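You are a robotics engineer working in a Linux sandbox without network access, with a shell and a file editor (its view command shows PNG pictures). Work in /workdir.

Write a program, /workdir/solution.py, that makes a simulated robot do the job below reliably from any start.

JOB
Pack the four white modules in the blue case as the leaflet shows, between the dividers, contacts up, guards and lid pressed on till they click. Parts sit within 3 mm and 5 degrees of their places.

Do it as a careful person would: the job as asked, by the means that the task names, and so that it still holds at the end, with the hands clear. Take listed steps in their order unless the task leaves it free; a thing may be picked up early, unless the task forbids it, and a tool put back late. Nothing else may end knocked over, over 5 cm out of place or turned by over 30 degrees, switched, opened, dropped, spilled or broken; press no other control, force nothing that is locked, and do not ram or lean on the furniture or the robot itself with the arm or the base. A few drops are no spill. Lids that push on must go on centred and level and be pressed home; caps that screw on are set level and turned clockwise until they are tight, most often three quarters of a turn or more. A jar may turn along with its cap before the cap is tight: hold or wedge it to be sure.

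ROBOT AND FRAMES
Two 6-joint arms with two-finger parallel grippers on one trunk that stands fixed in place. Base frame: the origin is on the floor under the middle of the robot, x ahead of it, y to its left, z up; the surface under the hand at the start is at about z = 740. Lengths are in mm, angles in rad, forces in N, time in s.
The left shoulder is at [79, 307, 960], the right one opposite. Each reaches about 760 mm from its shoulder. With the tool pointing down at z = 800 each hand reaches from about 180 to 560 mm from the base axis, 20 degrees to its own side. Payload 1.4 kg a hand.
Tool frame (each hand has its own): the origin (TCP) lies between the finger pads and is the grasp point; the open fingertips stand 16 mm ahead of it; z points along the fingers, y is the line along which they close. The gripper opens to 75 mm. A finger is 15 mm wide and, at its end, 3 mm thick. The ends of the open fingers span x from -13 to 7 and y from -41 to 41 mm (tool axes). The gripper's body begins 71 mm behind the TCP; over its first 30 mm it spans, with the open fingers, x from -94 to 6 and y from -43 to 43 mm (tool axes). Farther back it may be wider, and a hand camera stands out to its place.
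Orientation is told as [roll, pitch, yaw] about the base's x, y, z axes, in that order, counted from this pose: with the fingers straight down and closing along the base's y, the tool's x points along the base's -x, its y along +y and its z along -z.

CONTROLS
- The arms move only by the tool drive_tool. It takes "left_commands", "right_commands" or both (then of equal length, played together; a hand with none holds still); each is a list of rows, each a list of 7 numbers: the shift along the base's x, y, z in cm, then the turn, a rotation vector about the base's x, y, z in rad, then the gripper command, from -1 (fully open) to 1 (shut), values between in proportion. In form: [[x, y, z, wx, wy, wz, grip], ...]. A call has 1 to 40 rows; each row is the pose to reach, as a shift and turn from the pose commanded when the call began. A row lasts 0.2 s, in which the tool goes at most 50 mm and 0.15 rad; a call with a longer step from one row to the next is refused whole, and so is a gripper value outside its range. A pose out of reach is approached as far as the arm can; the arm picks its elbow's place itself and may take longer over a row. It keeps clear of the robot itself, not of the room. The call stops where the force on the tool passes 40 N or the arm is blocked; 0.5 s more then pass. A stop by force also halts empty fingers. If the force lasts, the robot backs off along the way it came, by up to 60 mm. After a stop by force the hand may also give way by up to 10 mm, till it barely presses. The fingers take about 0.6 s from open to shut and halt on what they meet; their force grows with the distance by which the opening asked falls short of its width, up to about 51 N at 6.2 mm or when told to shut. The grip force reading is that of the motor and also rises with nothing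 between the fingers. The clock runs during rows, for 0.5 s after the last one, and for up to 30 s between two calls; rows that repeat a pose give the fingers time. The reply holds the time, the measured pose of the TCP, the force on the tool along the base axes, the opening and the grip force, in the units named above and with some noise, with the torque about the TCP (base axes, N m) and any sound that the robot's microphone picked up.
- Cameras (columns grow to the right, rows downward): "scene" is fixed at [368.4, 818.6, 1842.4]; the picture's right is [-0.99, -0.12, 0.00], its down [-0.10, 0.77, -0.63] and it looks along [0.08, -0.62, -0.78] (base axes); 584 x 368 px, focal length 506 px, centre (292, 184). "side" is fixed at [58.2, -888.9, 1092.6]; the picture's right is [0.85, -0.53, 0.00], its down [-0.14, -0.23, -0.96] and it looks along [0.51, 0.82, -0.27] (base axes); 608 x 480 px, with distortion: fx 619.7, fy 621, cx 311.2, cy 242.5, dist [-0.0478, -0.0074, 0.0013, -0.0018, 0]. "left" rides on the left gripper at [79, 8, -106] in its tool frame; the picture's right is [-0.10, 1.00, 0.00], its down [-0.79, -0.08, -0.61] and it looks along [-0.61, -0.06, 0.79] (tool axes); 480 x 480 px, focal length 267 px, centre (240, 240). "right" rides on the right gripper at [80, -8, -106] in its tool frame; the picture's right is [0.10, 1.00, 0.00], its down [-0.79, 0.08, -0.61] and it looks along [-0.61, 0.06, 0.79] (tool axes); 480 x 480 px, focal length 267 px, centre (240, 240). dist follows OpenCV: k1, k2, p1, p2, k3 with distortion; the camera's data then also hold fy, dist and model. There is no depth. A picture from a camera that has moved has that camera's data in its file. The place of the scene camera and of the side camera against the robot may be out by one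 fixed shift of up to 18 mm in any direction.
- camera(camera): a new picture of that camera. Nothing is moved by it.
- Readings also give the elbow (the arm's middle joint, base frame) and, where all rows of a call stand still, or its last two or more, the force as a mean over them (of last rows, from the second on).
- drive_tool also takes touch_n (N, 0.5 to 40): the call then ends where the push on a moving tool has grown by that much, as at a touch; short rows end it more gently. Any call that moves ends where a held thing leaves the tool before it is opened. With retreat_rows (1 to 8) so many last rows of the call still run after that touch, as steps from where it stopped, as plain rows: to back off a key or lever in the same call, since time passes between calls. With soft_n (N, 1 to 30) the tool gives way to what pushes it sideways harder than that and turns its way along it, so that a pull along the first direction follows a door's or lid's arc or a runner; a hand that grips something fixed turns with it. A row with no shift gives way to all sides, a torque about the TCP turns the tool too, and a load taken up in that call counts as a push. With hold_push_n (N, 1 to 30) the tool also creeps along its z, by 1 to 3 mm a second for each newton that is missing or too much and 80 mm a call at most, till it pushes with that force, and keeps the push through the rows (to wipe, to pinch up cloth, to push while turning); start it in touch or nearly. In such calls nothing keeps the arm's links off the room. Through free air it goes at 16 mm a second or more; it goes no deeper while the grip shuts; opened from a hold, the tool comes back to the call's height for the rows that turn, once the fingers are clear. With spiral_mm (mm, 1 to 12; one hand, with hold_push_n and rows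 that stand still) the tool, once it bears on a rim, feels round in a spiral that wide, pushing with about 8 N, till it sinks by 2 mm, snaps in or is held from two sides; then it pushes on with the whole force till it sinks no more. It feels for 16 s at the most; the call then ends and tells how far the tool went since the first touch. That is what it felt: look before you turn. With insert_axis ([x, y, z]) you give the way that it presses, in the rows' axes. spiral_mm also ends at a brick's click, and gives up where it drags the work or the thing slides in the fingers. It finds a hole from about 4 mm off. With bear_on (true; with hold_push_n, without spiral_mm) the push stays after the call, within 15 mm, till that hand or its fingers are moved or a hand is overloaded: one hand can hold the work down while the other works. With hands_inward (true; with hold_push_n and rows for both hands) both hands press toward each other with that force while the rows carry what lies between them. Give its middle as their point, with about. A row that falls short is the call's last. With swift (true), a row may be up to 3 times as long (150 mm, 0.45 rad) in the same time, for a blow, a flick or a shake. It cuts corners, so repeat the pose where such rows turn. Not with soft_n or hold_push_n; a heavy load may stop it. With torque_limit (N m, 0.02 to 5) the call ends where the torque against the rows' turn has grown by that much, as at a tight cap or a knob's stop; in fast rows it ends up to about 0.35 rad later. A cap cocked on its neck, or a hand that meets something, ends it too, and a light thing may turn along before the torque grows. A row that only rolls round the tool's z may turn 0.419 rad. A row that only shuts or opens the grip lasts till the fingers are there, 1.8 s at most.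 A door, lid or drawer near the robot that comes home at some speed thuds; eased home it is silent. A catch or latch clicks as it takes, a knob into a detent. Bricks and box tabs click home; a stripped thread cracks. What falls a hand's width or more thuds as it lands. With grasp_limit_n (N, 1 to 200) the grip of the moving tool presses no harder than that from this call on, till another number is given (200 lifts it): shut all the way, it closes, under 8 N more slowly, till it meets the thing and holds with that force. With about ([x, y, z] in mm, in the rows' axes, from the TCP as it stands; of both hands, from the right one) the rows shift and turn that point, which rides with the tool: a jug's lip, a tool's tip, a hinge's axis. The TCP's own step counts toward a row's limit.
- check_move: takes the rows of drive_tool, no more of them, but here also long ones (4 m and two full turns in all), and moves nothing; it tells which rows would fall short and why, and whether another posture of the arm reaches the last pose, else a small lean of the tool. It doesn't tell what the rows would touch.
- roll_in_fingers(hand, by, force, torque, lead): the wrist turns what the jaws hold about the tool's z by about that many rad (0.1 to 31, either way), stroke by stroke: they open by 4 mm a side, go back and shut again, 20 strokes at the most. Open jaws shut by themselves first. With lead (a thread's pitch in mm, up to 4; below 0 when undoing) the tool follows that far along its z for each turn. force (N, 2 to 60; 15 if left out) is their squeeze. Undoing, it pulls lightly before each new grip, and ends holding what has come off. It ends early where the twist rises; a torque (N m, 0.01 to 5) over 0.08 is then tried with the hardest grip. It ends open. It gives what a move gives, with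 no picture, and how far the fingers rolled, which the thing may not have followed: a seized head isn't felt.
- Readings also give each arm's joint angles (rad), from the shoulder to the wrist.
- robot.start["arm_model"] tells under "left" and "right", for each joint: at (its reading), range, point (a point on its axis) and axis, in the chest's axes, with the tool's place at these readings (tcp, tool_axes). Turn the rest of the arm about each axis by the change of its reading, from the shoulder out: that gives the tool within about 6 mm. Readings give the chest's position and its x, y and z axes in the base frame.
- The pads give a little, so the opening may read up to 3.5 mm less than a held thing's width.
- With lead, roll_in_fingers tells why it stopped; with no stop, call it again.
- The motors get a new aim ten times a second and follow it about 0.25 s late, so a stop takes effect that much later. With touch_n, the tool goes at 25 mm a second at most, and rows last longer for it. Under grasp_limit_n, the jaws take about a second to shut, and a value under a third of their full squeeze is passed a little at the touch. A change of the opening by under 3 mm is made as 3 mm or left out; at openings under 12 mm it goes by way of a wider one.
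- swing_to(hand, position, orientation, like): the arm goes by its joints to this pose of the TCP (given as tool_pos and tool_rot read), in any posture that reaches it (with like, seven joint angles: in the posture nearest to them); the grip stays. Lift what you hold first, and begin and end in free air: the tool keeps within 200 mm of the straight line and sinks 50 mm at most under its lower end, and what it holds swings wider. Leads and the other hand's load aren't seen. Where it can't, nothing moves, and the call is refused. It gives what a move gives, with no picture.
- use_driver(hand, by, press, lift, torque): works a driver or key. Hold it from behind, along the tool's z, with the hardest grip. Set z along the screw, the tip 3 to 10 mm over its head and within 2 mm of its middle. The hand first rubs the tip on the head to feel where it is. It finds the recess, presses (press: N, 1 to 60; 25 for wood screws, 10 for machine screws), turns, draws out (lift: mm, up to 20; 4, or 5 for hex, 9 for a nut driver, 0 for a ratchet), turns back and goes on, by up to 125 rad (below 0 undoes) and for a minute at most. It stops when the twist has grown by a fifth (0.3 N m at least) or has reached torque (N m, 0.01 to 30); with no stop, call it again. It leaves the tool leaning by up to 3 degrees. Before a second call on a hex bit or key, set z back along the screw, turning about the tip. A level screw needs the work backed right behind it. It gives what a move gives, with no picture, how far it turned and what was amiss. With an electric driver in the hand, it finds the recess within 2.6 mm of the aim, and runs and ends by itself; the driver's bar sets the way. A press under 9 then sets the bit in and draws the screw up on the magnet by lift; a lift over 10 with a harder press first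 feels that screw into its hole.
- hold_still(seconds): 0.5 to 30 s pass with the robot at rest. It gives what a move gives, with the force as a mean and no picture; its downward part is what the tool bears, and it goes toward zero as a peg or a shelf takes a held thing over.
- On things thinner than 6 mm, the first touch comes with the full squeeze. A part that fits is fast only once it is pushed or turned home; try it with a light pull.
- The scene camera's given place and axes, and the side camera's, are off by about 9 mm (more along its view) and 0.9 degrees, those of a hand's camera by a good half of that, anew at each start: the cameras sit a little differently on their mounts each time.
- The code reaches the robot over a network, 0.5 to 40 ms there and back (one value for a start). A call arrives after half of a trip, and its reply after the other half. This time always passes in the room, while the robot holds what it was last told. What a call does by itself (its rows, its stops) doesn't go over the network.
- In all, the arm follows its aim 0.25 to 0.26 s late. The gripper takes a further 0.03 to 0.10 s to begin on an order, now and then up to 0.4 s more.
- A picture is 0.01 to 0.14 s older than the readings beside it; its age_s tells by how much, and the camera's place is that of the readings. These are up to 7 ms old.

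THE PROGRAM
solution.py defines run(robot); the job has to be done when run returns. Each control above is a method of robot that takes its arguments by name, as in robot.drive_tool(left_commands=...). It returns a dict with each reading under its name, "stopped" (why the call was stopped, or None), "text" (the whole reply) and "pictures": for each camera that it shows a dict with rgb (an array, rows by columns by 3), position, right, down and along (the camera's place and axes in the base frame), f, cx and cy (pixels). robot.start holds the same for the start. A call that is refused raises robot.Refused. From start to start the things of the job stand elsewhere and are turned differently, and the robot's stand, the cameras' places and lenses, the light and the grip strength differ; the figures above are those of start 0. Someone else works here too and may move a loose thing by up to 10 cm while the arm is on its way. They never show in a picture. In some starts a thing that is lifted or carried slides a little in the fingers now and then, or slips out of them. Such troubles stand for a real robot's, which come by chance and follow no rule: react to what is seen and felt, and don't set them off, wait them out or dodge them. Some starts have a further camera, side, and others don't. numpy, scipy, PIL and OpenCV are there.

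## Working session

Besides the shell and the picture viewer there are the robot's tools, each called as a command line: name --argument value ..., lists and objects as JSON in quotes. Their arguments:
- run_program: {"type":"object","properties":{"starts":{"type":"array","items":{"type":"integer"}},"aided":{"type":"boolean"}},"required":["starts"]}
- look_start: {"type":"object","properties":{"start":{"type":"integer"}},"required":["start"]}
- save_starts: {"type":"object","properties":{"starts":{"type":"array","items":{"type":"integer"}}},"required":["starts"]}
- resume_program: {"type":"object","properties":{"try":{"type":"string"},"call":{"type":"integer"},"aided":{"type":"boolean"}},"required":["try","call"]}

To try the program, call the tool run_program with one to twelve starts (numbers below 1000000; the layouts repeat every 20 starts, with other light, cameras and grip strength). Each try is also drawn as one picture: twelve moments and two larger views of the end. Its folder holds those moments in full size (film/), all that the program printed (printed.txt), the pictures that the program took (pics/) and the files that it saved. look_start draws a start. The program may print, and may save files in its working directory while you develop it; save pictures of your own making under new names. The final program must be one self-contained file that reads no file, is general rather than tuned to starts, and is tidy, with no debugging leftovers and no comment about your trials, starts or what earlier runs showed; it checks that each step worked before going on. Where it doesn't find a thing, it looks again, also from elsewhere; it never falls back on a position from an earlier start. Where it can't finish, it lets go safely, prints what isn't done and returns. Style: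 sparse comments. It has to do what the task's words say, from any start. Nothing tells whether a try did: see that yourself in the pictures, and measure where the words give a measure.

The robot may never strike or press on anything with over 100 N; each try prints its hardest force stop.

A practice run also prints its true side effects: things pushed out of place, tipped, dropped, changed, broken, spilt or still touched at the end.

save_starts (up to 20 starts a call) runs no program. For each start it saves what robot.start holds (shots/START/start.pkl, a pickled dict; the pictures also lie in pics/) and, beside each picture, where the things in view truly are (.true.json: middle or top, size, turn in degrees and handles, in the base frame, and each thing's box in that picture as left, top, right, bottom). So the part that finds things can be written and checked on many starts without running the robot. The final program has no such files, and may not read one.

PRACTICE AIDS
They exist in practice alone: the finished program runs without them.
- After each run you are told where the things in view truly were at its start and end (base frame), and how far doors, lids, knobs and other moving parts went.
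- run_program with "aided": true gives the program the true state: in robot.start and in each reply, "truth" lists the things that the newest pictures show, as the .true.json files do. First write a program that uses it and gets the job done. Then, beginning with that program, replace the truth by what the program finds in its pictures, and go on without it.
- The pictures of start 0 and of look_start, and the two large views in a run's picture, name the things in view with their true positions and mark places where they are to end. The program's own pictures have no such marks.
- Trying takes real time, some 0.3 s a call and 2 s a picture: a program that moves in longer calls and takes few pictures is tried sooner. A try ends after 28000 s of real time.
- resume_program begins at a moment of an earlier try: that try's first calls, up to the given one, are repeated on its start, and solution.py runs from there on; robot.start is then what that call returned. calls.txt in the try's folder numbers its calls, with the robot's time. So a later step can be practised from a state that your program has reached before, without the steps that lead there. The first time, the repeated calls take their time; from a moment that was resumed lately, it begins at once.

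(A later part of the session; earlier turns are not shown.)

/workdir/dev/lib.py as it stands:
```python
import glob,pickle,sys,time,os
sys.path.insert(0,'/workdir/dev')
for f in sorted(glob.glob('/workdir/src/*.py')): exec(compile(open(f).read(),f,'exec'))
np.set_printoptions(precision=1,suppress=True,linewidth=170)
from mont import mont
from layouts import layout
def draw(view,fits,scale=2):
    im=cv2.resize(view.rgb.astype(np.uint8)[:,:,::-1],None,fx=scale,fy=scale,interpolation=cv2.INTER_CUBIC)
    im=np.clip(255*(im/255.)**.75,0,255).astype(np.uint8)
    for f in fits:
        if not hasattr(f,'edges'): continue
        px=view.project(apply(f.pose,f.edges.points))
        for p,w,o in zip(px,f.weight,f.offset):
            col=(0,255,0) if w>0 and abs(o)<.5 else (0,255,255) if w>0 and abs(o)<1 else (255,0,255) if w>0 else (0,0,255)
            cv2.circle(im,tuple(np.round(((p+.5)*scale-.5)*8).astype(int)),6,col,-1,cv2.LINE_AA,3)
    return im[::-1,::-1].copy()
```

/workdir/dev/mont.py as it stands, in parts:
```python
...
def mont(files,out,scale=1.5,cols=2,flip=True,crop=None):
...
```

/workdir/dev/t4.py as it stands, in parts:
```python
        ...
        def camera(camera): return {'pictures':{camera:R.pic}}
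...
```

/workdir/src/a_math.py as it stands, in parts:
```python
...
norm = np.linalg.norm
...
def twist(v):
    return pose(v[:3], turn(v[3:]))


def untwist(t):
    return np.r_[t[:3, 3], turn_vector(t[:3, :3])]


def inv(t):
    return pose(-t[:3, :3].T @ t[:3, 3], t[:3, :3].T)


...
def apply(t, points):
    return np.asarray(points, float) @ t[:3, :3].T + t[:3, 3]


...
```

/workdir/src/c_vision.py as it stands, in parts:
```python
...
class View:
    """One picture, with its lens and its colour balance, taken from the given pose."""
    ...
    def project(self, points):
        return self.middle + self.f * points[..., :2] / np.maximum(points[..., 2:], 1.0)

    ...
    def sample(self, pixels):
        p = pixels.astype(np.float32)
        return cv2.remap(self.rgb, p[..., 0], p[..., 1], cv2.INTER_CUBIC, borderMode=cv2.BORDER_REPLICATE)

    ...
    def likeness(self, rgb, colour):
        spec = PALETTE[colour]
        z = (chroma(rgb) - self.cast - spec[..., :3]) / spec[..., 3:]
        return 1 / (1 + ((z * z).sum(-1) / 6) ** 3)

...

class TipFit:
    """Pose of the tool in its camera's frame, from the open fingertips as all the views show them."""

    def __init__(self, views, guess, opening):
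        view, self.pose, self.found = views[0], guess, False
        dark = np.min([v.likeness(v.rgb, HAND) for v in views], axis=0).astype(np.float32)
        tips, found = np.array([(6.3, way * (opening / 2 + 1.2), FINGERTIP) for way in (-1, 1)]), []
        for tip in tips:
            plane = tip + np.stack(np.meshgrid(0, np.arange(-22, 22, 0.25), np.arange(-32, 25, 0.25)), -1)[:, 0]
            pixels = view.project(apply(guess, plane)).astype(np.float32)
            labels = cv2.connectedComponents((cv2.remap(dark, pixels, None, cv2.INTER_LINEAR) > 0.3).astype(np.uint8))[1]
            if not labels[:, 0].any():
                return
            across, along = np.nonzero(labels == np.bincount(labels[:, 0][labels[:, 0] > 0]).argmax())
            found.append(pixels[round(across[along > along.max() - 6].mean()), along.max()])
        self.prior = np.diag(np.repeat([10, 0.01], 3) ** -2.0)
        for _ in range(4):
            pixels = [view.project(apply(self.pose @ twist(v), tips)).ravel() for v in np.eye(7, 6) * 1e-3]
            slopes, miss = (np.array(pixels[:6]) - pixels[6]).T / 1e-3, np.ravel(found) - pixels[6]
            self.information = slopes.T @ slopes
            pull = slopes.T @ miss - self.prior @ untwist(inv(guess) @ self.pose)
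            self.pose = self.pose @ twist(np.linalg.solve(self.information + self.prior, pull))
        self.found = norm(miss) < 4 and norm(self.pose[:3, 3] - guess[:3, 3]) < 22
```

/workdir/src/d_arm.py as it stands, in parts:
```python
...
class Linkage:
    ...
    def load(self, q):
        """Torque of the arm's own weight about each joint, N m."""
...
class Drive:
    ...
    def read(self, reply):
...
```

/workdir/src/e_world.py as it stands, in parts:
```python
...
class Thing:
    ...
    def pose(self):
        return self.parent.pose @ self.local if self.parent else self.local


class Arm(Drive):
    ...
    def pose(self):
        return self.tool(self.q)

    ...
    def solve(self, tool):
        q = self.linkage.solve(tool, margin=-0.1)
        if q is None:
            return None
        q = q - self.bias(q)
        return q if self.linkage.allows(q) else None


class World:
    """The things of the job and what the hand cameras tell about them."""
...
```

View /workdir/view/lay.png

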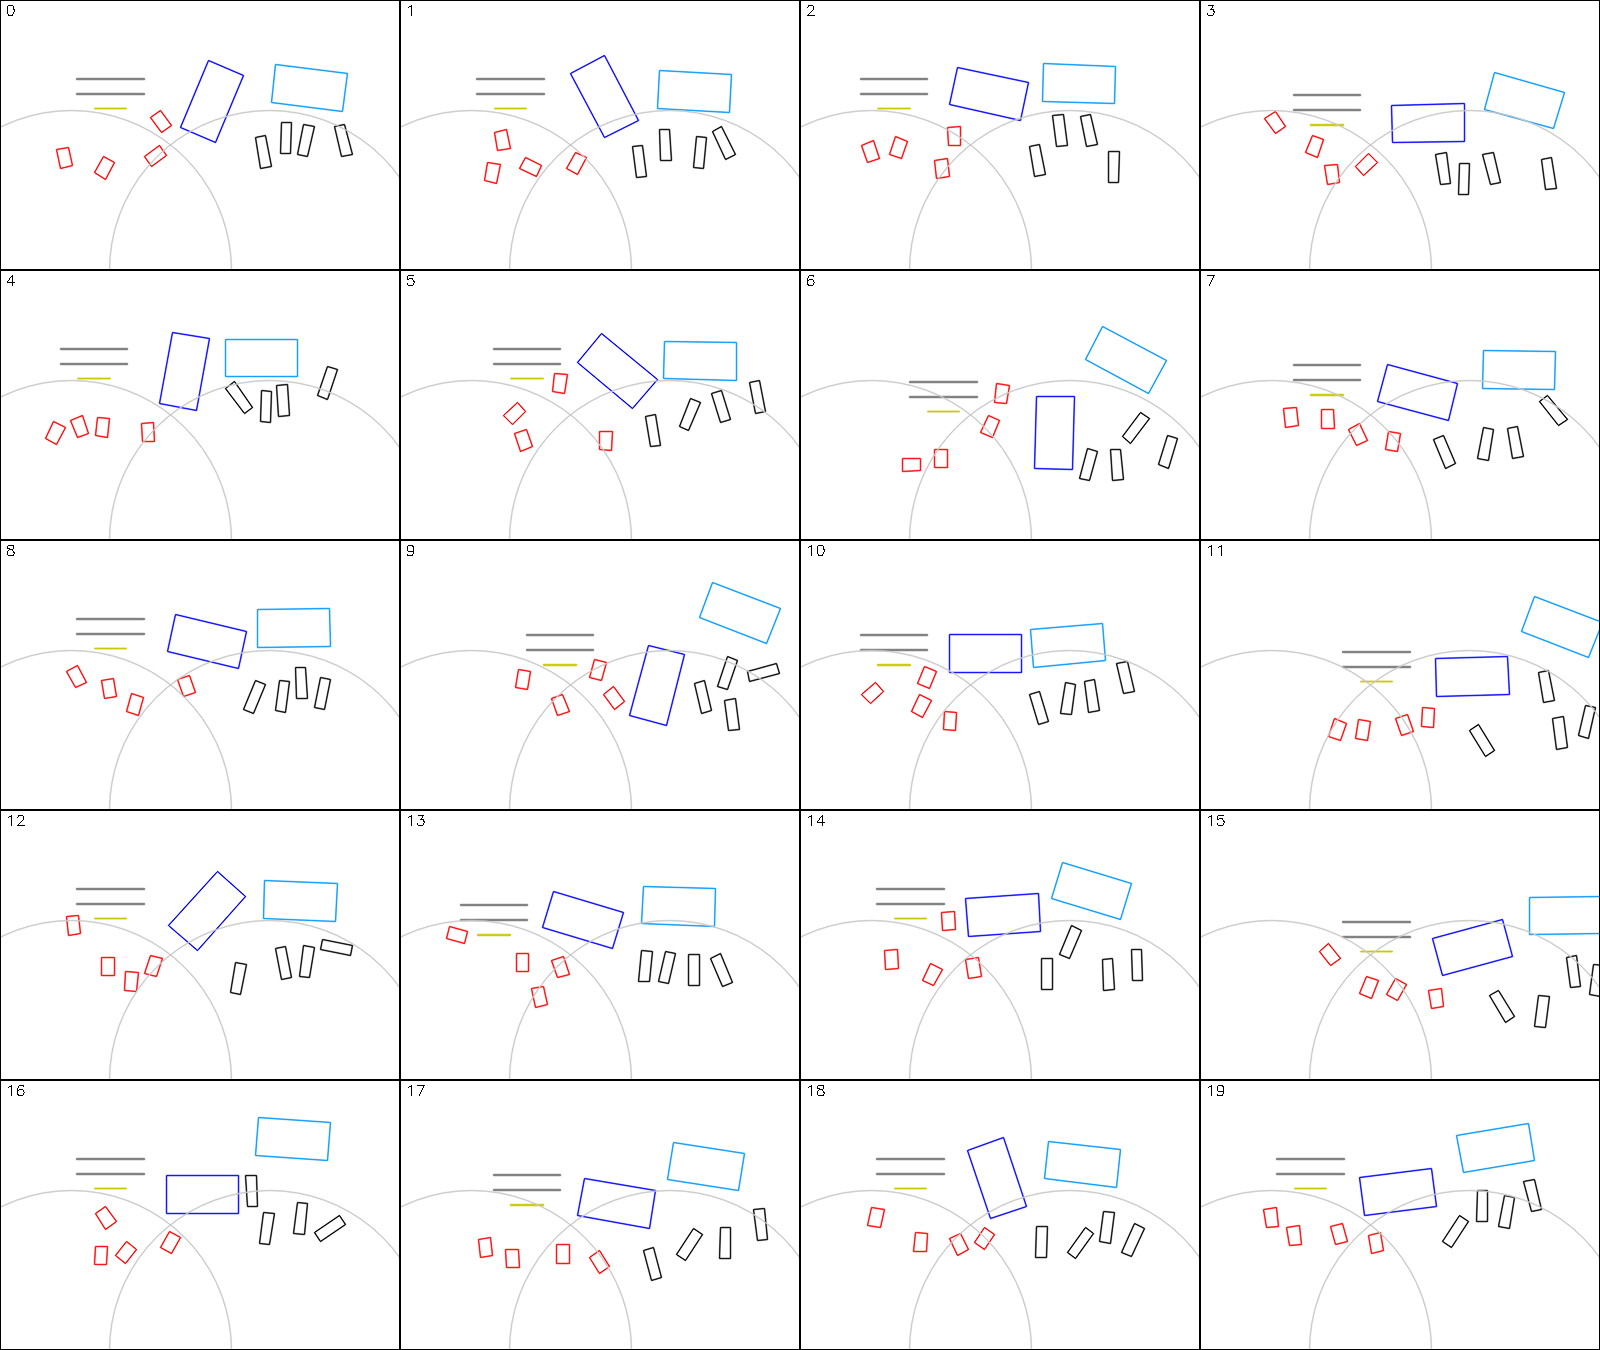

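```bash
cd /workdir && cat dev/t5.py dev/t6.py | head -80; cat dev/mont.py; ls -la dev/t5.py dev/t6.py src; ls start0/pics; python3 dev/t4.py 0 4
```

```text
exec(open('/workdir/dev/lib.py').read())
ims=[]
for s in (0,4,6,9,11,13,15,16):
    st,S=pickle.load(open(f'/workdir/runs/013_start{s}/survey.pkl','rb'))
    class R: start=st
    W=World(R)
    for A in W.arms:
        e=[]
        for d in S:
            if d['side']!=A.side: continue
            p=d['pic'];G=pose(p['position'],np.array([p[k] for k in('right','down','along')]).T)
            u=untwist(inv(A.linkage.chain(d['q'])[0]@A.camera.local)@G);e.append('%.1f/%.1f'%(norm(u[:3]),1e3*norm(u[3:])))
        P=[d['pic'] for d in S if d['side']==A.side]
        print(s,A.side,e,'f',P[0]['f'],P[0]['cx'],P[0]['cy'],A.camera.local[:3,3],A.camera.local[:3,2]*100,d['width'])
        if s in(0,9,16):
            v=View(P[0],np.eye(4));v.rgb=np.max([p['rgb'] for p in P],0).astype(np.float32)
            Y,Z=np.meshgrid(np.arange(-66,66,.25),np.arange(-50,30,.25))
            im=v.sample(v.project(apply(inv(A.camera.local),np.dstack([0*Y+6.5,Y,Z]))));im=(255*(im.clip(0,255)/255)**.5).astype(np.uint8)[:,:,::-1].copy()
            for y in(-37.5,37.5): cv2.line(im,(int((y+66)*4),0),(int((y+66)*4),320),(0,0,255))
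            cv2.line(im,(0,264),(528,264),(0,0,255));ims.append(im)
mont(ims,'/workdir/view/a.png',1,3,False)
exec(open('/workdir/dev/lib.py').read())
from scipy.optimize import least_squares
np.set_printoptions(precision=3)
for run,side in(('008_start11','right'),('008_start10','left'),('006_start11','right')):
    st,L=pickle.load(open(f'/workdir/runs/{run}/log.pkl','rb'))
    D=[l['r'] for l in L if l['side']==side and side+'_tool_pos' in l['r']][::2]
    K=Linkage(st,side);s=1 if side=='left' else -1
    def setp(x):
        b=x[:2];K.points=np.array([[0,0,919],[x[2],0,x[3]],[x[2],0,x[3]+x[4]],[x[2]+x[5],0,x[3]+x[4]+x[6]],[x[2]+x[5],0,x[3]+x[4]+x[6]+x[7]],[x[2]+x[5],0,x[3]+x[4]+x[6]+x[7]]])+(*b,0)
        K.tip[:3,3]=K.points[5]+K.tip[:3,:3]@x[8:11]
    def res(x):
        setp(x);o=[]
        for r in D:
            t=K.chain(np.array(r[side+'_joint angles'])[JOINTS]+x[11:])[0];R=Rotation.from_euler('xyz',r[side+'_tool_rot']).as_matrix()@DOWN
            o+=[*(t[:3,3]-r[side+'_tool_pos']),*(300*turn_vector(R@t[:3,:3].T))]
        return np.r_[o,(x-x0)*np.r_[[.3]*11,[300]*6]]
    x0=np.r_[60,300*s,20,960,264,-60,245,74,44,0,166.3,np.zeros(6)]
    print(res(x0)[:-17].reshape(-1,6).mean(0),res(x0)[:-17].reshape(-1,6).std(0))
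    r=least_squares(res,x0);print(r.x[:11],r.x[11:]*1e3,r.fun[:-17].reshape(-1,6).std(0),st['chest position'],st['chest axes'][0])
    print(st['arm_model'][side]['axis'],st['arm_model'][side]['point'])
import sys,cv2,numpy as np
def mont(files,out,scale=1.5,cols=2,flip=True,crop=None):
    ims=[]
    for f in files:
        im=cv2.imread(f) if isinstance(f,str) else f
        if flip: im=im[::-1,::-1]
        if crop: im=im[crop[1]:crop[3],crop[0]:crop[2]]
        im=cv2.resize(im,None,fx=scale,fy=scale,interpolation=cv2.INTER_CUBIC)
        if isinstance(f,str): cv2.putText(im,f.split('/')[-1][:-4],(5,18),0,0.55,(0,255,255),1)
        ims.append(im)
    h=max(i.shape[0] for i in ims);w=max(i.shape[1] for i in ims)
    ims=[np.pad(i,((0,h-i.shape[0]),(0,w-i.shape[1]),(0,0))) for i in ims]
    while len(ims)%cols: ims.append(np.zeros_like(ims[0]))
    cv2.imwrite(out,np.vstack([np.hstack(ims[i:i+cols]) for i in range(0,len(ims),cols)]))
if __name__=='__main__':
    import argparse
    a=argparse.ArgumentParser();a.add_argument('out');a.add_argument('files',nargs='+');a.add_argument('-s',type=float,default=1.5);a.add_argument('-c',type=int,default=2);a.add_argument('-n',action='store_true');a.add_argument('--crop',type=int,nargs=4)
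    a=a.parse_args();mont(a.files,a.out,a.s,a.c,not a.n,a.crop)
-rw-r--r-- 1 agent agent 1232 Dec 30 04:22 dev/t5.py
-rw-r--r-- 1 agent agent 1340 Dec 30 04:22 dev/t6.py

src:
total 60
drwxr-xr-x 2 agent agent  4096 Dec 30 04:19 .
drwxr-xr-x 9 agent agent  4096 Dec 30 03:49 ..
-rw-r--r-- 1 agent agent  1207 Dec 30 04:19 a_math.py
-rw-r--r-- 1 agent agent  5947 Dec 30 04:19 b_shapes.py
-rw-r--r-- 1 agent agent 13958 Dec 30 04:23 c_vision.py
-rw-r--r-- 1 agent agent  8424 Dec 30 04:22 d_arm.py
-rw-r--r-- 1 agent agent  8721 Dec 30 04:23 e_world.py
000_left.json
000_left.png
000_right.json
000_right.png
000_scene.json
000_scene.png
000_side.json
000_side.png
   tips True [-4.5  3.3  3.8]   tips False [0. 0. 0.]
0 ca+0.61/0.86 li+0.45/0.98 ra+0.77/0.80 gu+0.73/0.97 gu+0.74/0.94 mo-0.44/0.54 | li=0.98 ca=0.91 lo=0.95 lo=1.00 ra=0.98 cr=0.86 gu=0.95 gu=1.00 gu+0.75/0.92 gu+0.75/0.80 mo-0.44/0.35 | li=0.69 ca=0.98 lo=0.79 ra=0.93 cr=0.95 gu=0.96 gu=1.00 mo+0.51/0.78 | li=0.86 ca=0.98 lo=0.93 lo=0.96 ra=0.93 mo=0.84 cr=0.84 gu=0.99 gu=0.95 mo+0.73/0.99 mo+0.61/0.99 | li=0.87 ca=1.00 mo=1.00 mo=0.99 mo=0.95 mo+0.69/0.99 | li=0.93 ca=1.00 mo=1.00 mo=1.00 mo=1.00 mo=1.00 | 17.1s
    -8,5,-0 -6,5,0 -6,11,1 -6,11,1 -5,12,1 -6,3,0 -6,4,0 -6,3,0 -5,2,1 -9,5,-0 -9,6,1 -11,6,0 -12,7,0
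   tips True [-1.5 -0.1  6.1]   tips True [-0.1 -1.4 11.9]
4 ca+0.68/0.83 li+0.49/0.80 ra+0.76/0.78 gu+0.75/0.88 gu+0.58/1.00 gu+0.44/0.91 mo+0.51/0.97 | li=0.91 ca=0.74 lo=0.93 lo=0.95 ra=0.98 mo=0.97 cr=0.88 gu=0.90 gu=0.94 gu=0.94 gu+0.74/0.84 | li=0.66 ca=0.77 lo!0.91 lo=1.00 ra=0.85 mo=0.67 cr=0.89 gu=0.84 gu=1.00 mo-0.43/0.43 mo+0.78/0.98 | li=0.77 ca=0.65 lo=0.92 lo=0.95 ra=0.97 mo=0.99 mo=0.99 cr=0.77 gu=0.95 mo+0.57/1.00 mo+0.49/0.97 | li=0.94 mo=0.94 mo=0.99 mo=0.97 mo=0.96 | li=0.95 ca=0.88 mo=0.98 mo=0.98 mo=0.96 mo=1.00 | 15.5s
    9,7,0 12,9,1 8,10,1 8,12,1 8,12,1 11,6,1 15,7,1 12,6,1 13,6,1 6,5,1 4,6,1 3,6,1 2,6,2
```

View /workdir/view/a.png

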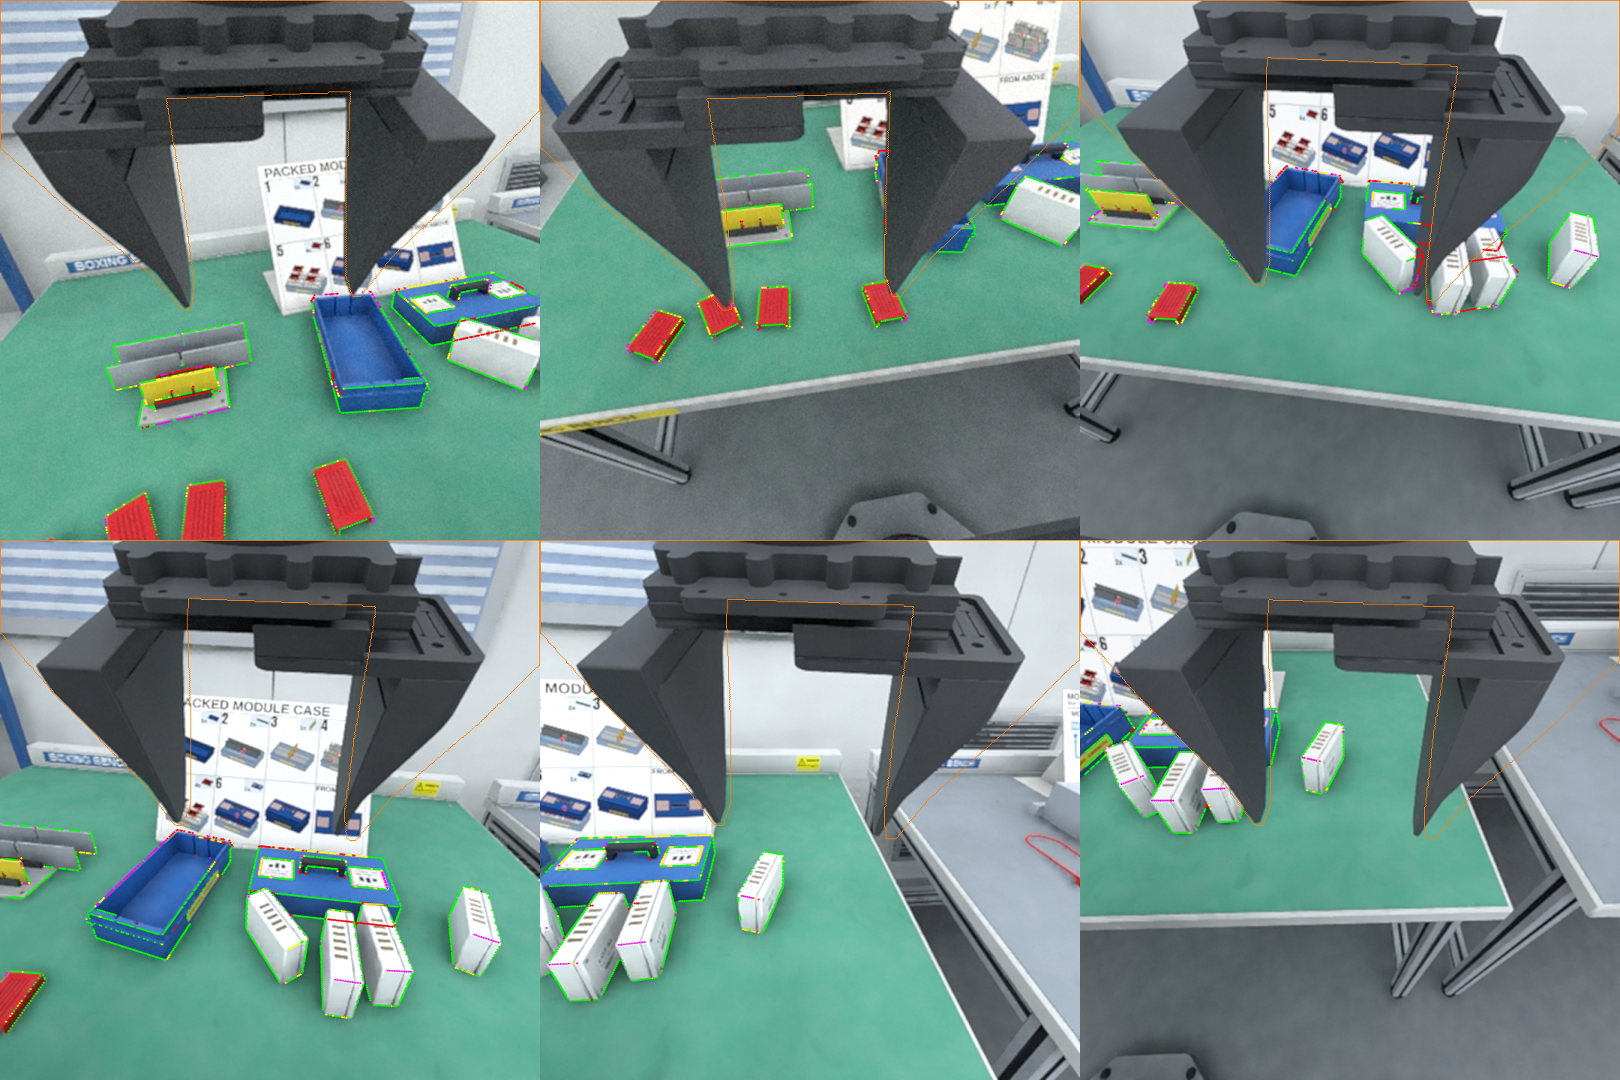

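```bash
cd /workdir && cat > dev/t7.py <<'E'
exec(open('/workdir/dev/lib.py').read())
ims=[]
for s in (0,4,6,9,11,13,15,16):
    st,S=pickle.load(open(f'/workdir/runs/013_start{s}/survey.pkl','rb'))
    class R: start=st
    W=World(R)
    for A in W.arms:
        V=[View(d['pic'],np.eye(4)) for d in S if d['side']==A.side][:2]
        guess=inv(A.camera.local);f=TipFit(V,guess,A.width)
        v=V[0]
        Y,Z=np.meshgrid(np.arange(-60,60,.3),np.arange(-25,32,.3))
        px=v.project(apply(guess,np.dstack([0*Y+6.3,Y,Z])))
        im=v.sample(px);im=(255*(im.clip(0,255)/255)**.5).astype(np.uint8)[:,:,::-1].copy()
        for w in(-1,1):
            p=v.project(apply(f.pose,np.array([6.3,w*(A.width/2+1.2),16])))
            k=np.unravel_index(norm(px-p,axis=2).argmin(),Y.shape);cv2.circle(im,(int(k[1]),int(k[0])),2,(0,0,255),-1)
        cv2.putText(im,f'{s} {A.side} {f.found} {A.width}',(100,20),0,.5,(0,255,255))
        ims.append(im);print(s,A.side,f.found,untwist(inv(guess)@f.pose)*[1,1,1,1e3,1e3,1e3])
mont(ims,'/workdir/view/a.png',1,4,False)
E
python3 dev/t7.py
```

```text
0 left True [ 4.8 -3.7 -4.  -2.   0.1  3.6]
0 right False [ -2.4   0.9   0.3 -21.8  -0.   35.3]
4 left True [ 1.6 -0.1 -6.4 -5.6  0.1  9.2]
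4 right True [  0.    1.6 -12.6  -2.9   0.1   4.1]
6 left True [-5.3  1.8 -8.4  0.6 -0.  -0.9]
6 right True [-1.   1.8 -0.8  1.8 -0.  -3. ]
9 left True [-5.4 -1.   3.  -0.  -0.1 -0. ]
9 right True [ 5.3  4.5 -6.4  1.9  0.1 -3.7]
11 left True [ 3.2  2.5 -6.7  2.7  0.1 -4.5]
11 right True [ 3.2 -1.8 -7.8  4.6  0.1 -7.6]
13 left True [ 2.7  2.5  0.2 -2.2  0.   3.5]
13 right True [  4.2  -4.9  -0.7 -15.9   0.1  28. ]
15 left True [ 0.1 -5.8 -5.6 -1.3  0.   2.4]
15 right True [-3.9  2.5  9.6  0.  -0.1  0. ]
16 left True [-7.4 -0.8  0.8 -1.1 -0.1  1.6]
16 right True [-7.2 -0.3 -2.4 -0.5 -0.1  0.8]
```

View /workdir/view/a.png

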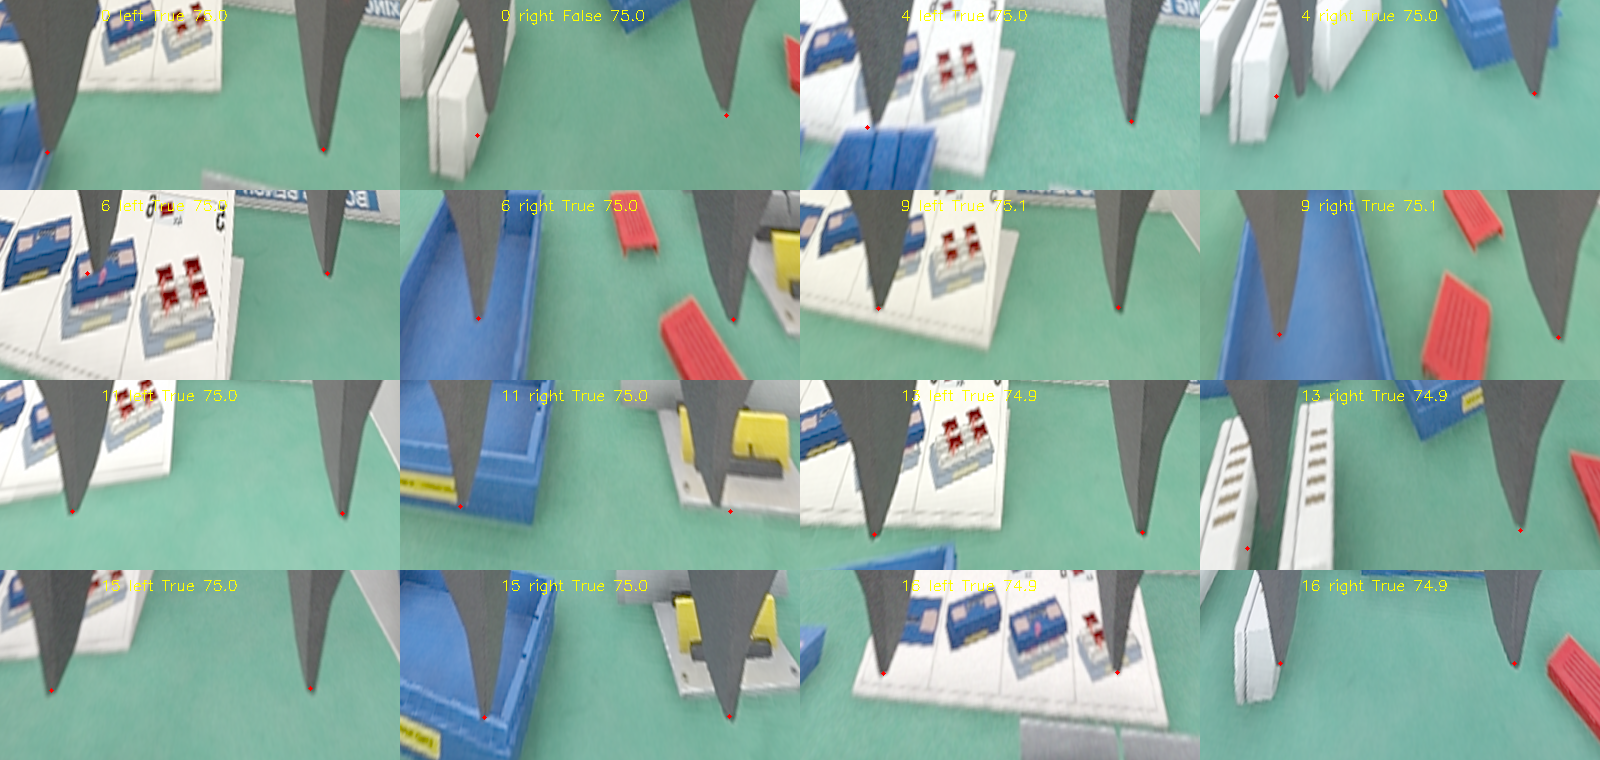

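```bash
cd /workdir && python3 - <<'E'
p='src/c_vision.py';s=open(p).read()
i=s.index('class TipFit')
s=s[:i]+'''class TipFit:
    """Pose of the tool in its camera's frame, from the open fingertips as all the views show them."""

    def __init__(self, views, guess, opening):
        view, self.pose, self.found = views[0], guess, False
        tips, found = np.array([(6.3, way * (opening / 2 + 1.2), FINGERTIP) for way in (-1, 1)]), []
        for tip in tips:
            plane = tip + np.stack(np.meshgrid(0, np.arange(-22, 22, 0.25), np.arange(-36, 25, 0.25)), -1)[:, 0]
            pixels = view.project(apply(guess, plane))
            patches = [v.sample(pixels) for v in views]
            dark = np.all([v.likeness(rgb, HAND) > 0.3 for v, rgb in zip(views, patches)], axis=0)
            if not dark[:, 0].any():
                return
            for rgb in patches:
                dark &= rgb.mean(2) < 1.45 * np.percentile(rgb.mean(2)[:, :20][dark[:, :20]], 75) + 10
            labels = cv2.connectedComponents(dark.astype(np.uint8))[1]
            across, along = np.nonzero(labels == 1 + np.bincount(labels[:, 0], minlength=2)[1:].argmax())
            found.append(pixels[round(across[along > along.max() - 8].mean()), along.max()])
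        self.prior = np.diag(np.repeat([10, 0.01], 3) ** -2.0)
        for _ in range(4):
            pixels = [view.project(apply(self.pose @ twist(v), tips)).ravel() for v in np.eye(7, 6) * 1e-3]
            slopes, miss = (np.array(pixels[:6]) - pixels[6]).T / 1e-3, np.ravel(found) - pixels[6]
            self.information = slopes.T @ slopes
            pull = slopes.T @ miss - self.prior @ untwist(inv(guess) @ self.pose)
            self.pose = self.pose @ twist(np.linalg.solve(self.information + self.prior, pull))
        self.found = norm(miss) < 3 and norm(self.pose[:3, 3] - guess[:3, 3]) < 18
'''
open(p,'w').write(s)
E
sed -i "s/V=\[View(d\['pic'\],np.eye(4)) for d in S if d\['side'\]==A.side\]\[:2\]/V=[View(d['pic'],np.eye(4)) for d in S if d['side']==A.side][:2]+[View(st['pictures'][A.side],np.eye(4))]/" dev/t7.py dev/t4.py; python3 dev/t7.py; python3 dev/t4.py 6 9 15 11 2>&1
```

```text
0 left True [ 4.4 -3.5 -3.8 -1.2  0.1  2.2]
0 right True [-7.1  2.7  2.1 -2.6 -0.1  4. ]
4 left True [-1.   0.7 -3.6 -1.   0.   1.6]
4 right True [-7.2  6.3 -2.4 -0.7 -0.1  0.8]
6 left True [-8.6  3.2 -4.1  1.7 -0.1 -2.6]
6 right True [-1.2  1.7 -0.6  1.4 -0.  -2.3]
9 left True [-5.7 -0.9  3.2 -0.  -0.1 -0. ]
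9 right True [ 5.1  4.5 -6.5  1.5  0.1 -3. ]
11 left True [ 3.2  2.5 -6.9  1.8  0.1 -3. ]
11 right True [-1.2 -3.3 -2.2 -0.4 -0.   0.8]
13 left True [ 2.5  2.6  0.4 -2.2  0.   3.6]
13 right True [-1.8 -2.   5.7 -2.9 -0.1  5.1]
15 left True [ 0.1 -5.8 -5.6 -1.3  0.   2.4]
15 right True [-3.9  2.5  9.5  0.5 -0.1 -0.7]
16 left True [-7.7 -1.   0.9 -1.7 -0.1  2.4]
16 right True [-7.2 -0.3 -2.4 -0.5 -0.1  0.8]
   tips True [ 8.  -3.   3.9]   tips True [ 1.2 -1.6  0.6]
6 ra+0.79/0.97 gu+0.74/1.00 gu+0.73/0.91 | lo=0.98 lo=0.96 ra=1.00 cr=0.94 gu=0.97 gu=0.99 gu+0.75/1.00 gu+0.77/0.88 | lo=0.86 lo=1.00 ra=0.96 cr=0.88 gu=0.99 gu=0.91 gu=0.91 ca+0.70/0.97 mo+0.67/0.86 | ca=0.95 lo=0.98 lo=1.00 ra=0.89 cr=0.89 gu=0.96 gu=0.96 li+0.67/0.97 | li=0.99 ca=0.90 mo+0.75/0.99 | li=0.97 ca=0.83 mo=0.99 mo=0.99 mo+0.77/0.99 mo+0.68/1.00 | 29.1s
    10,6,1 14,10,1 9,10,1 9,11,1 9,12,1 12,5,0 14,6,1 13,5,1 16,4,1 8,6,1 8,9,1 3,5,1 5,5,1
   tips True [ 5.3  0.9 -2.9]   tips True [-4.8 -4.1  6.1]
9 ra+0.76/0.82 gu+0.76/0.92 gu+0.74/0.97 gu+0.72/0.97 gu+0.73/0.92 | lo=1.00 lo=1.00 ra=1.00 gu=0.85 gu=0.97 gu=1.00 gu=0.88 | lo!0.06 lo!0.31 ra!0.05 cr!0.03 gu!0.00 gu!0.00 gu!0.16 gu!0.18 ca+0.62/0.94 gu+0.71/0.95 gu+0.72/0.96 gu+0.72/0.97 gu+0.66/0.98 mo+0.64/0.99 mo-0.50/0.75 | ca=0.96 lo=0.57 lo=0.97 mo=1.00 cr=0.51 gu=0.96 gu=0.95 gu=0.99 li+0.70/0.89 mo+0.57/1.00 | li=0.99 ca=0.86 mo=0.99 mo=0.93 mo+0.60/1.00 mo+0.77/1.00 | li=0.74 ca=0.92 lo=0.96 mo=0.98 mo=1.00 mo=1.00 mo=0.99 gu=1.00 | 27.7s
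    -18,-16,-2 -27,-22,-2 -7,-16,-2 -7,-17,-2 -7,-19,-2 -22,-15,-2 -25,-16,-2 -26,-12,-1 -28,-16,-2 -9,-12,-2 -14,-13,-3 -5,-15,-2 -12,-15,-2
   tips True [-0.1  5.3  5.2]   tips True [ 3.5 -2.3 -8.6]
15 ra+0.76/0.87 gu+0.73/0.93 gu+0.72/0.92 gu+0.75/0.97 | lo=0.98 lo=1.00 ra=0.95 gu=0.81 gu=0.92 gu=0.93 | lo=0.93 lo=1.00 ra=0.93 cr=0.94 gu=1.00 gu=1.00 gu=0.83 ca+0.59/0.82 gu+0.74/1.00 mo+0.48/0.99 | ca=0.94 lo=0.99 lo=1.00 ra=0.96 cr=0.96 gu=1.00 gu=0.98 | ca=0.94 li+0.67/0.96 mo+0.74/0.96 mo+0.77/0.98 | li=0.97 ca=0.96 lo=0.73 mo=1.00 mo=0.97 mo=1.00 gu=1.00 mo+0.72/0.98 | 23.1s
    7,-7,-0 4,-9,-1 12,-4,-0 12,-5,-0 12,-5,-0 6,-6,-0 5,-8,-1 5,-8,-0 5,-6,-0 9,-5,-0 8,-5,-0 10,-7,-0 8,-6,-0
   tips True [-3.  -2.3  6.5]   tips True [1.1 3.  2. ]
11 ra+0.71/0.94 mo-0.50/0.68 | lo=0.98 lo=0.96 ra=0.96 cr=0.88 gu+0.75/0.99 gu+0.74/0.91 gu+0.72/1.00 mo+0.47/0.83 | lo=0.98 lo=1.00 ra=0.93 mo!0.06 cr=0.91 gu=1.00 gu=0.79 gu=0.96 ca+0.61/0.93 gu+0.70/0.96 mo+0.70/0.99 | ca=0.94 lo=0.99 lo=0.96 ra=0.84 cr=0.90 | ca=0.93 li+0.73/0.97 mo+0.48/1.00 mo+0.78/0.97 | li=0.98 ca=0.92 mo=0.96 mo=0.98 mo=1.00 mo+0.78/1.00 | 29.6s
    11,10,2 18,14,2 6,10,1 5,10,2 6,12,2 11,6,1 20,5,1 16,9,2 17,6,2 2,6,2 1,7,2 5,6,1 7,8,2
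```

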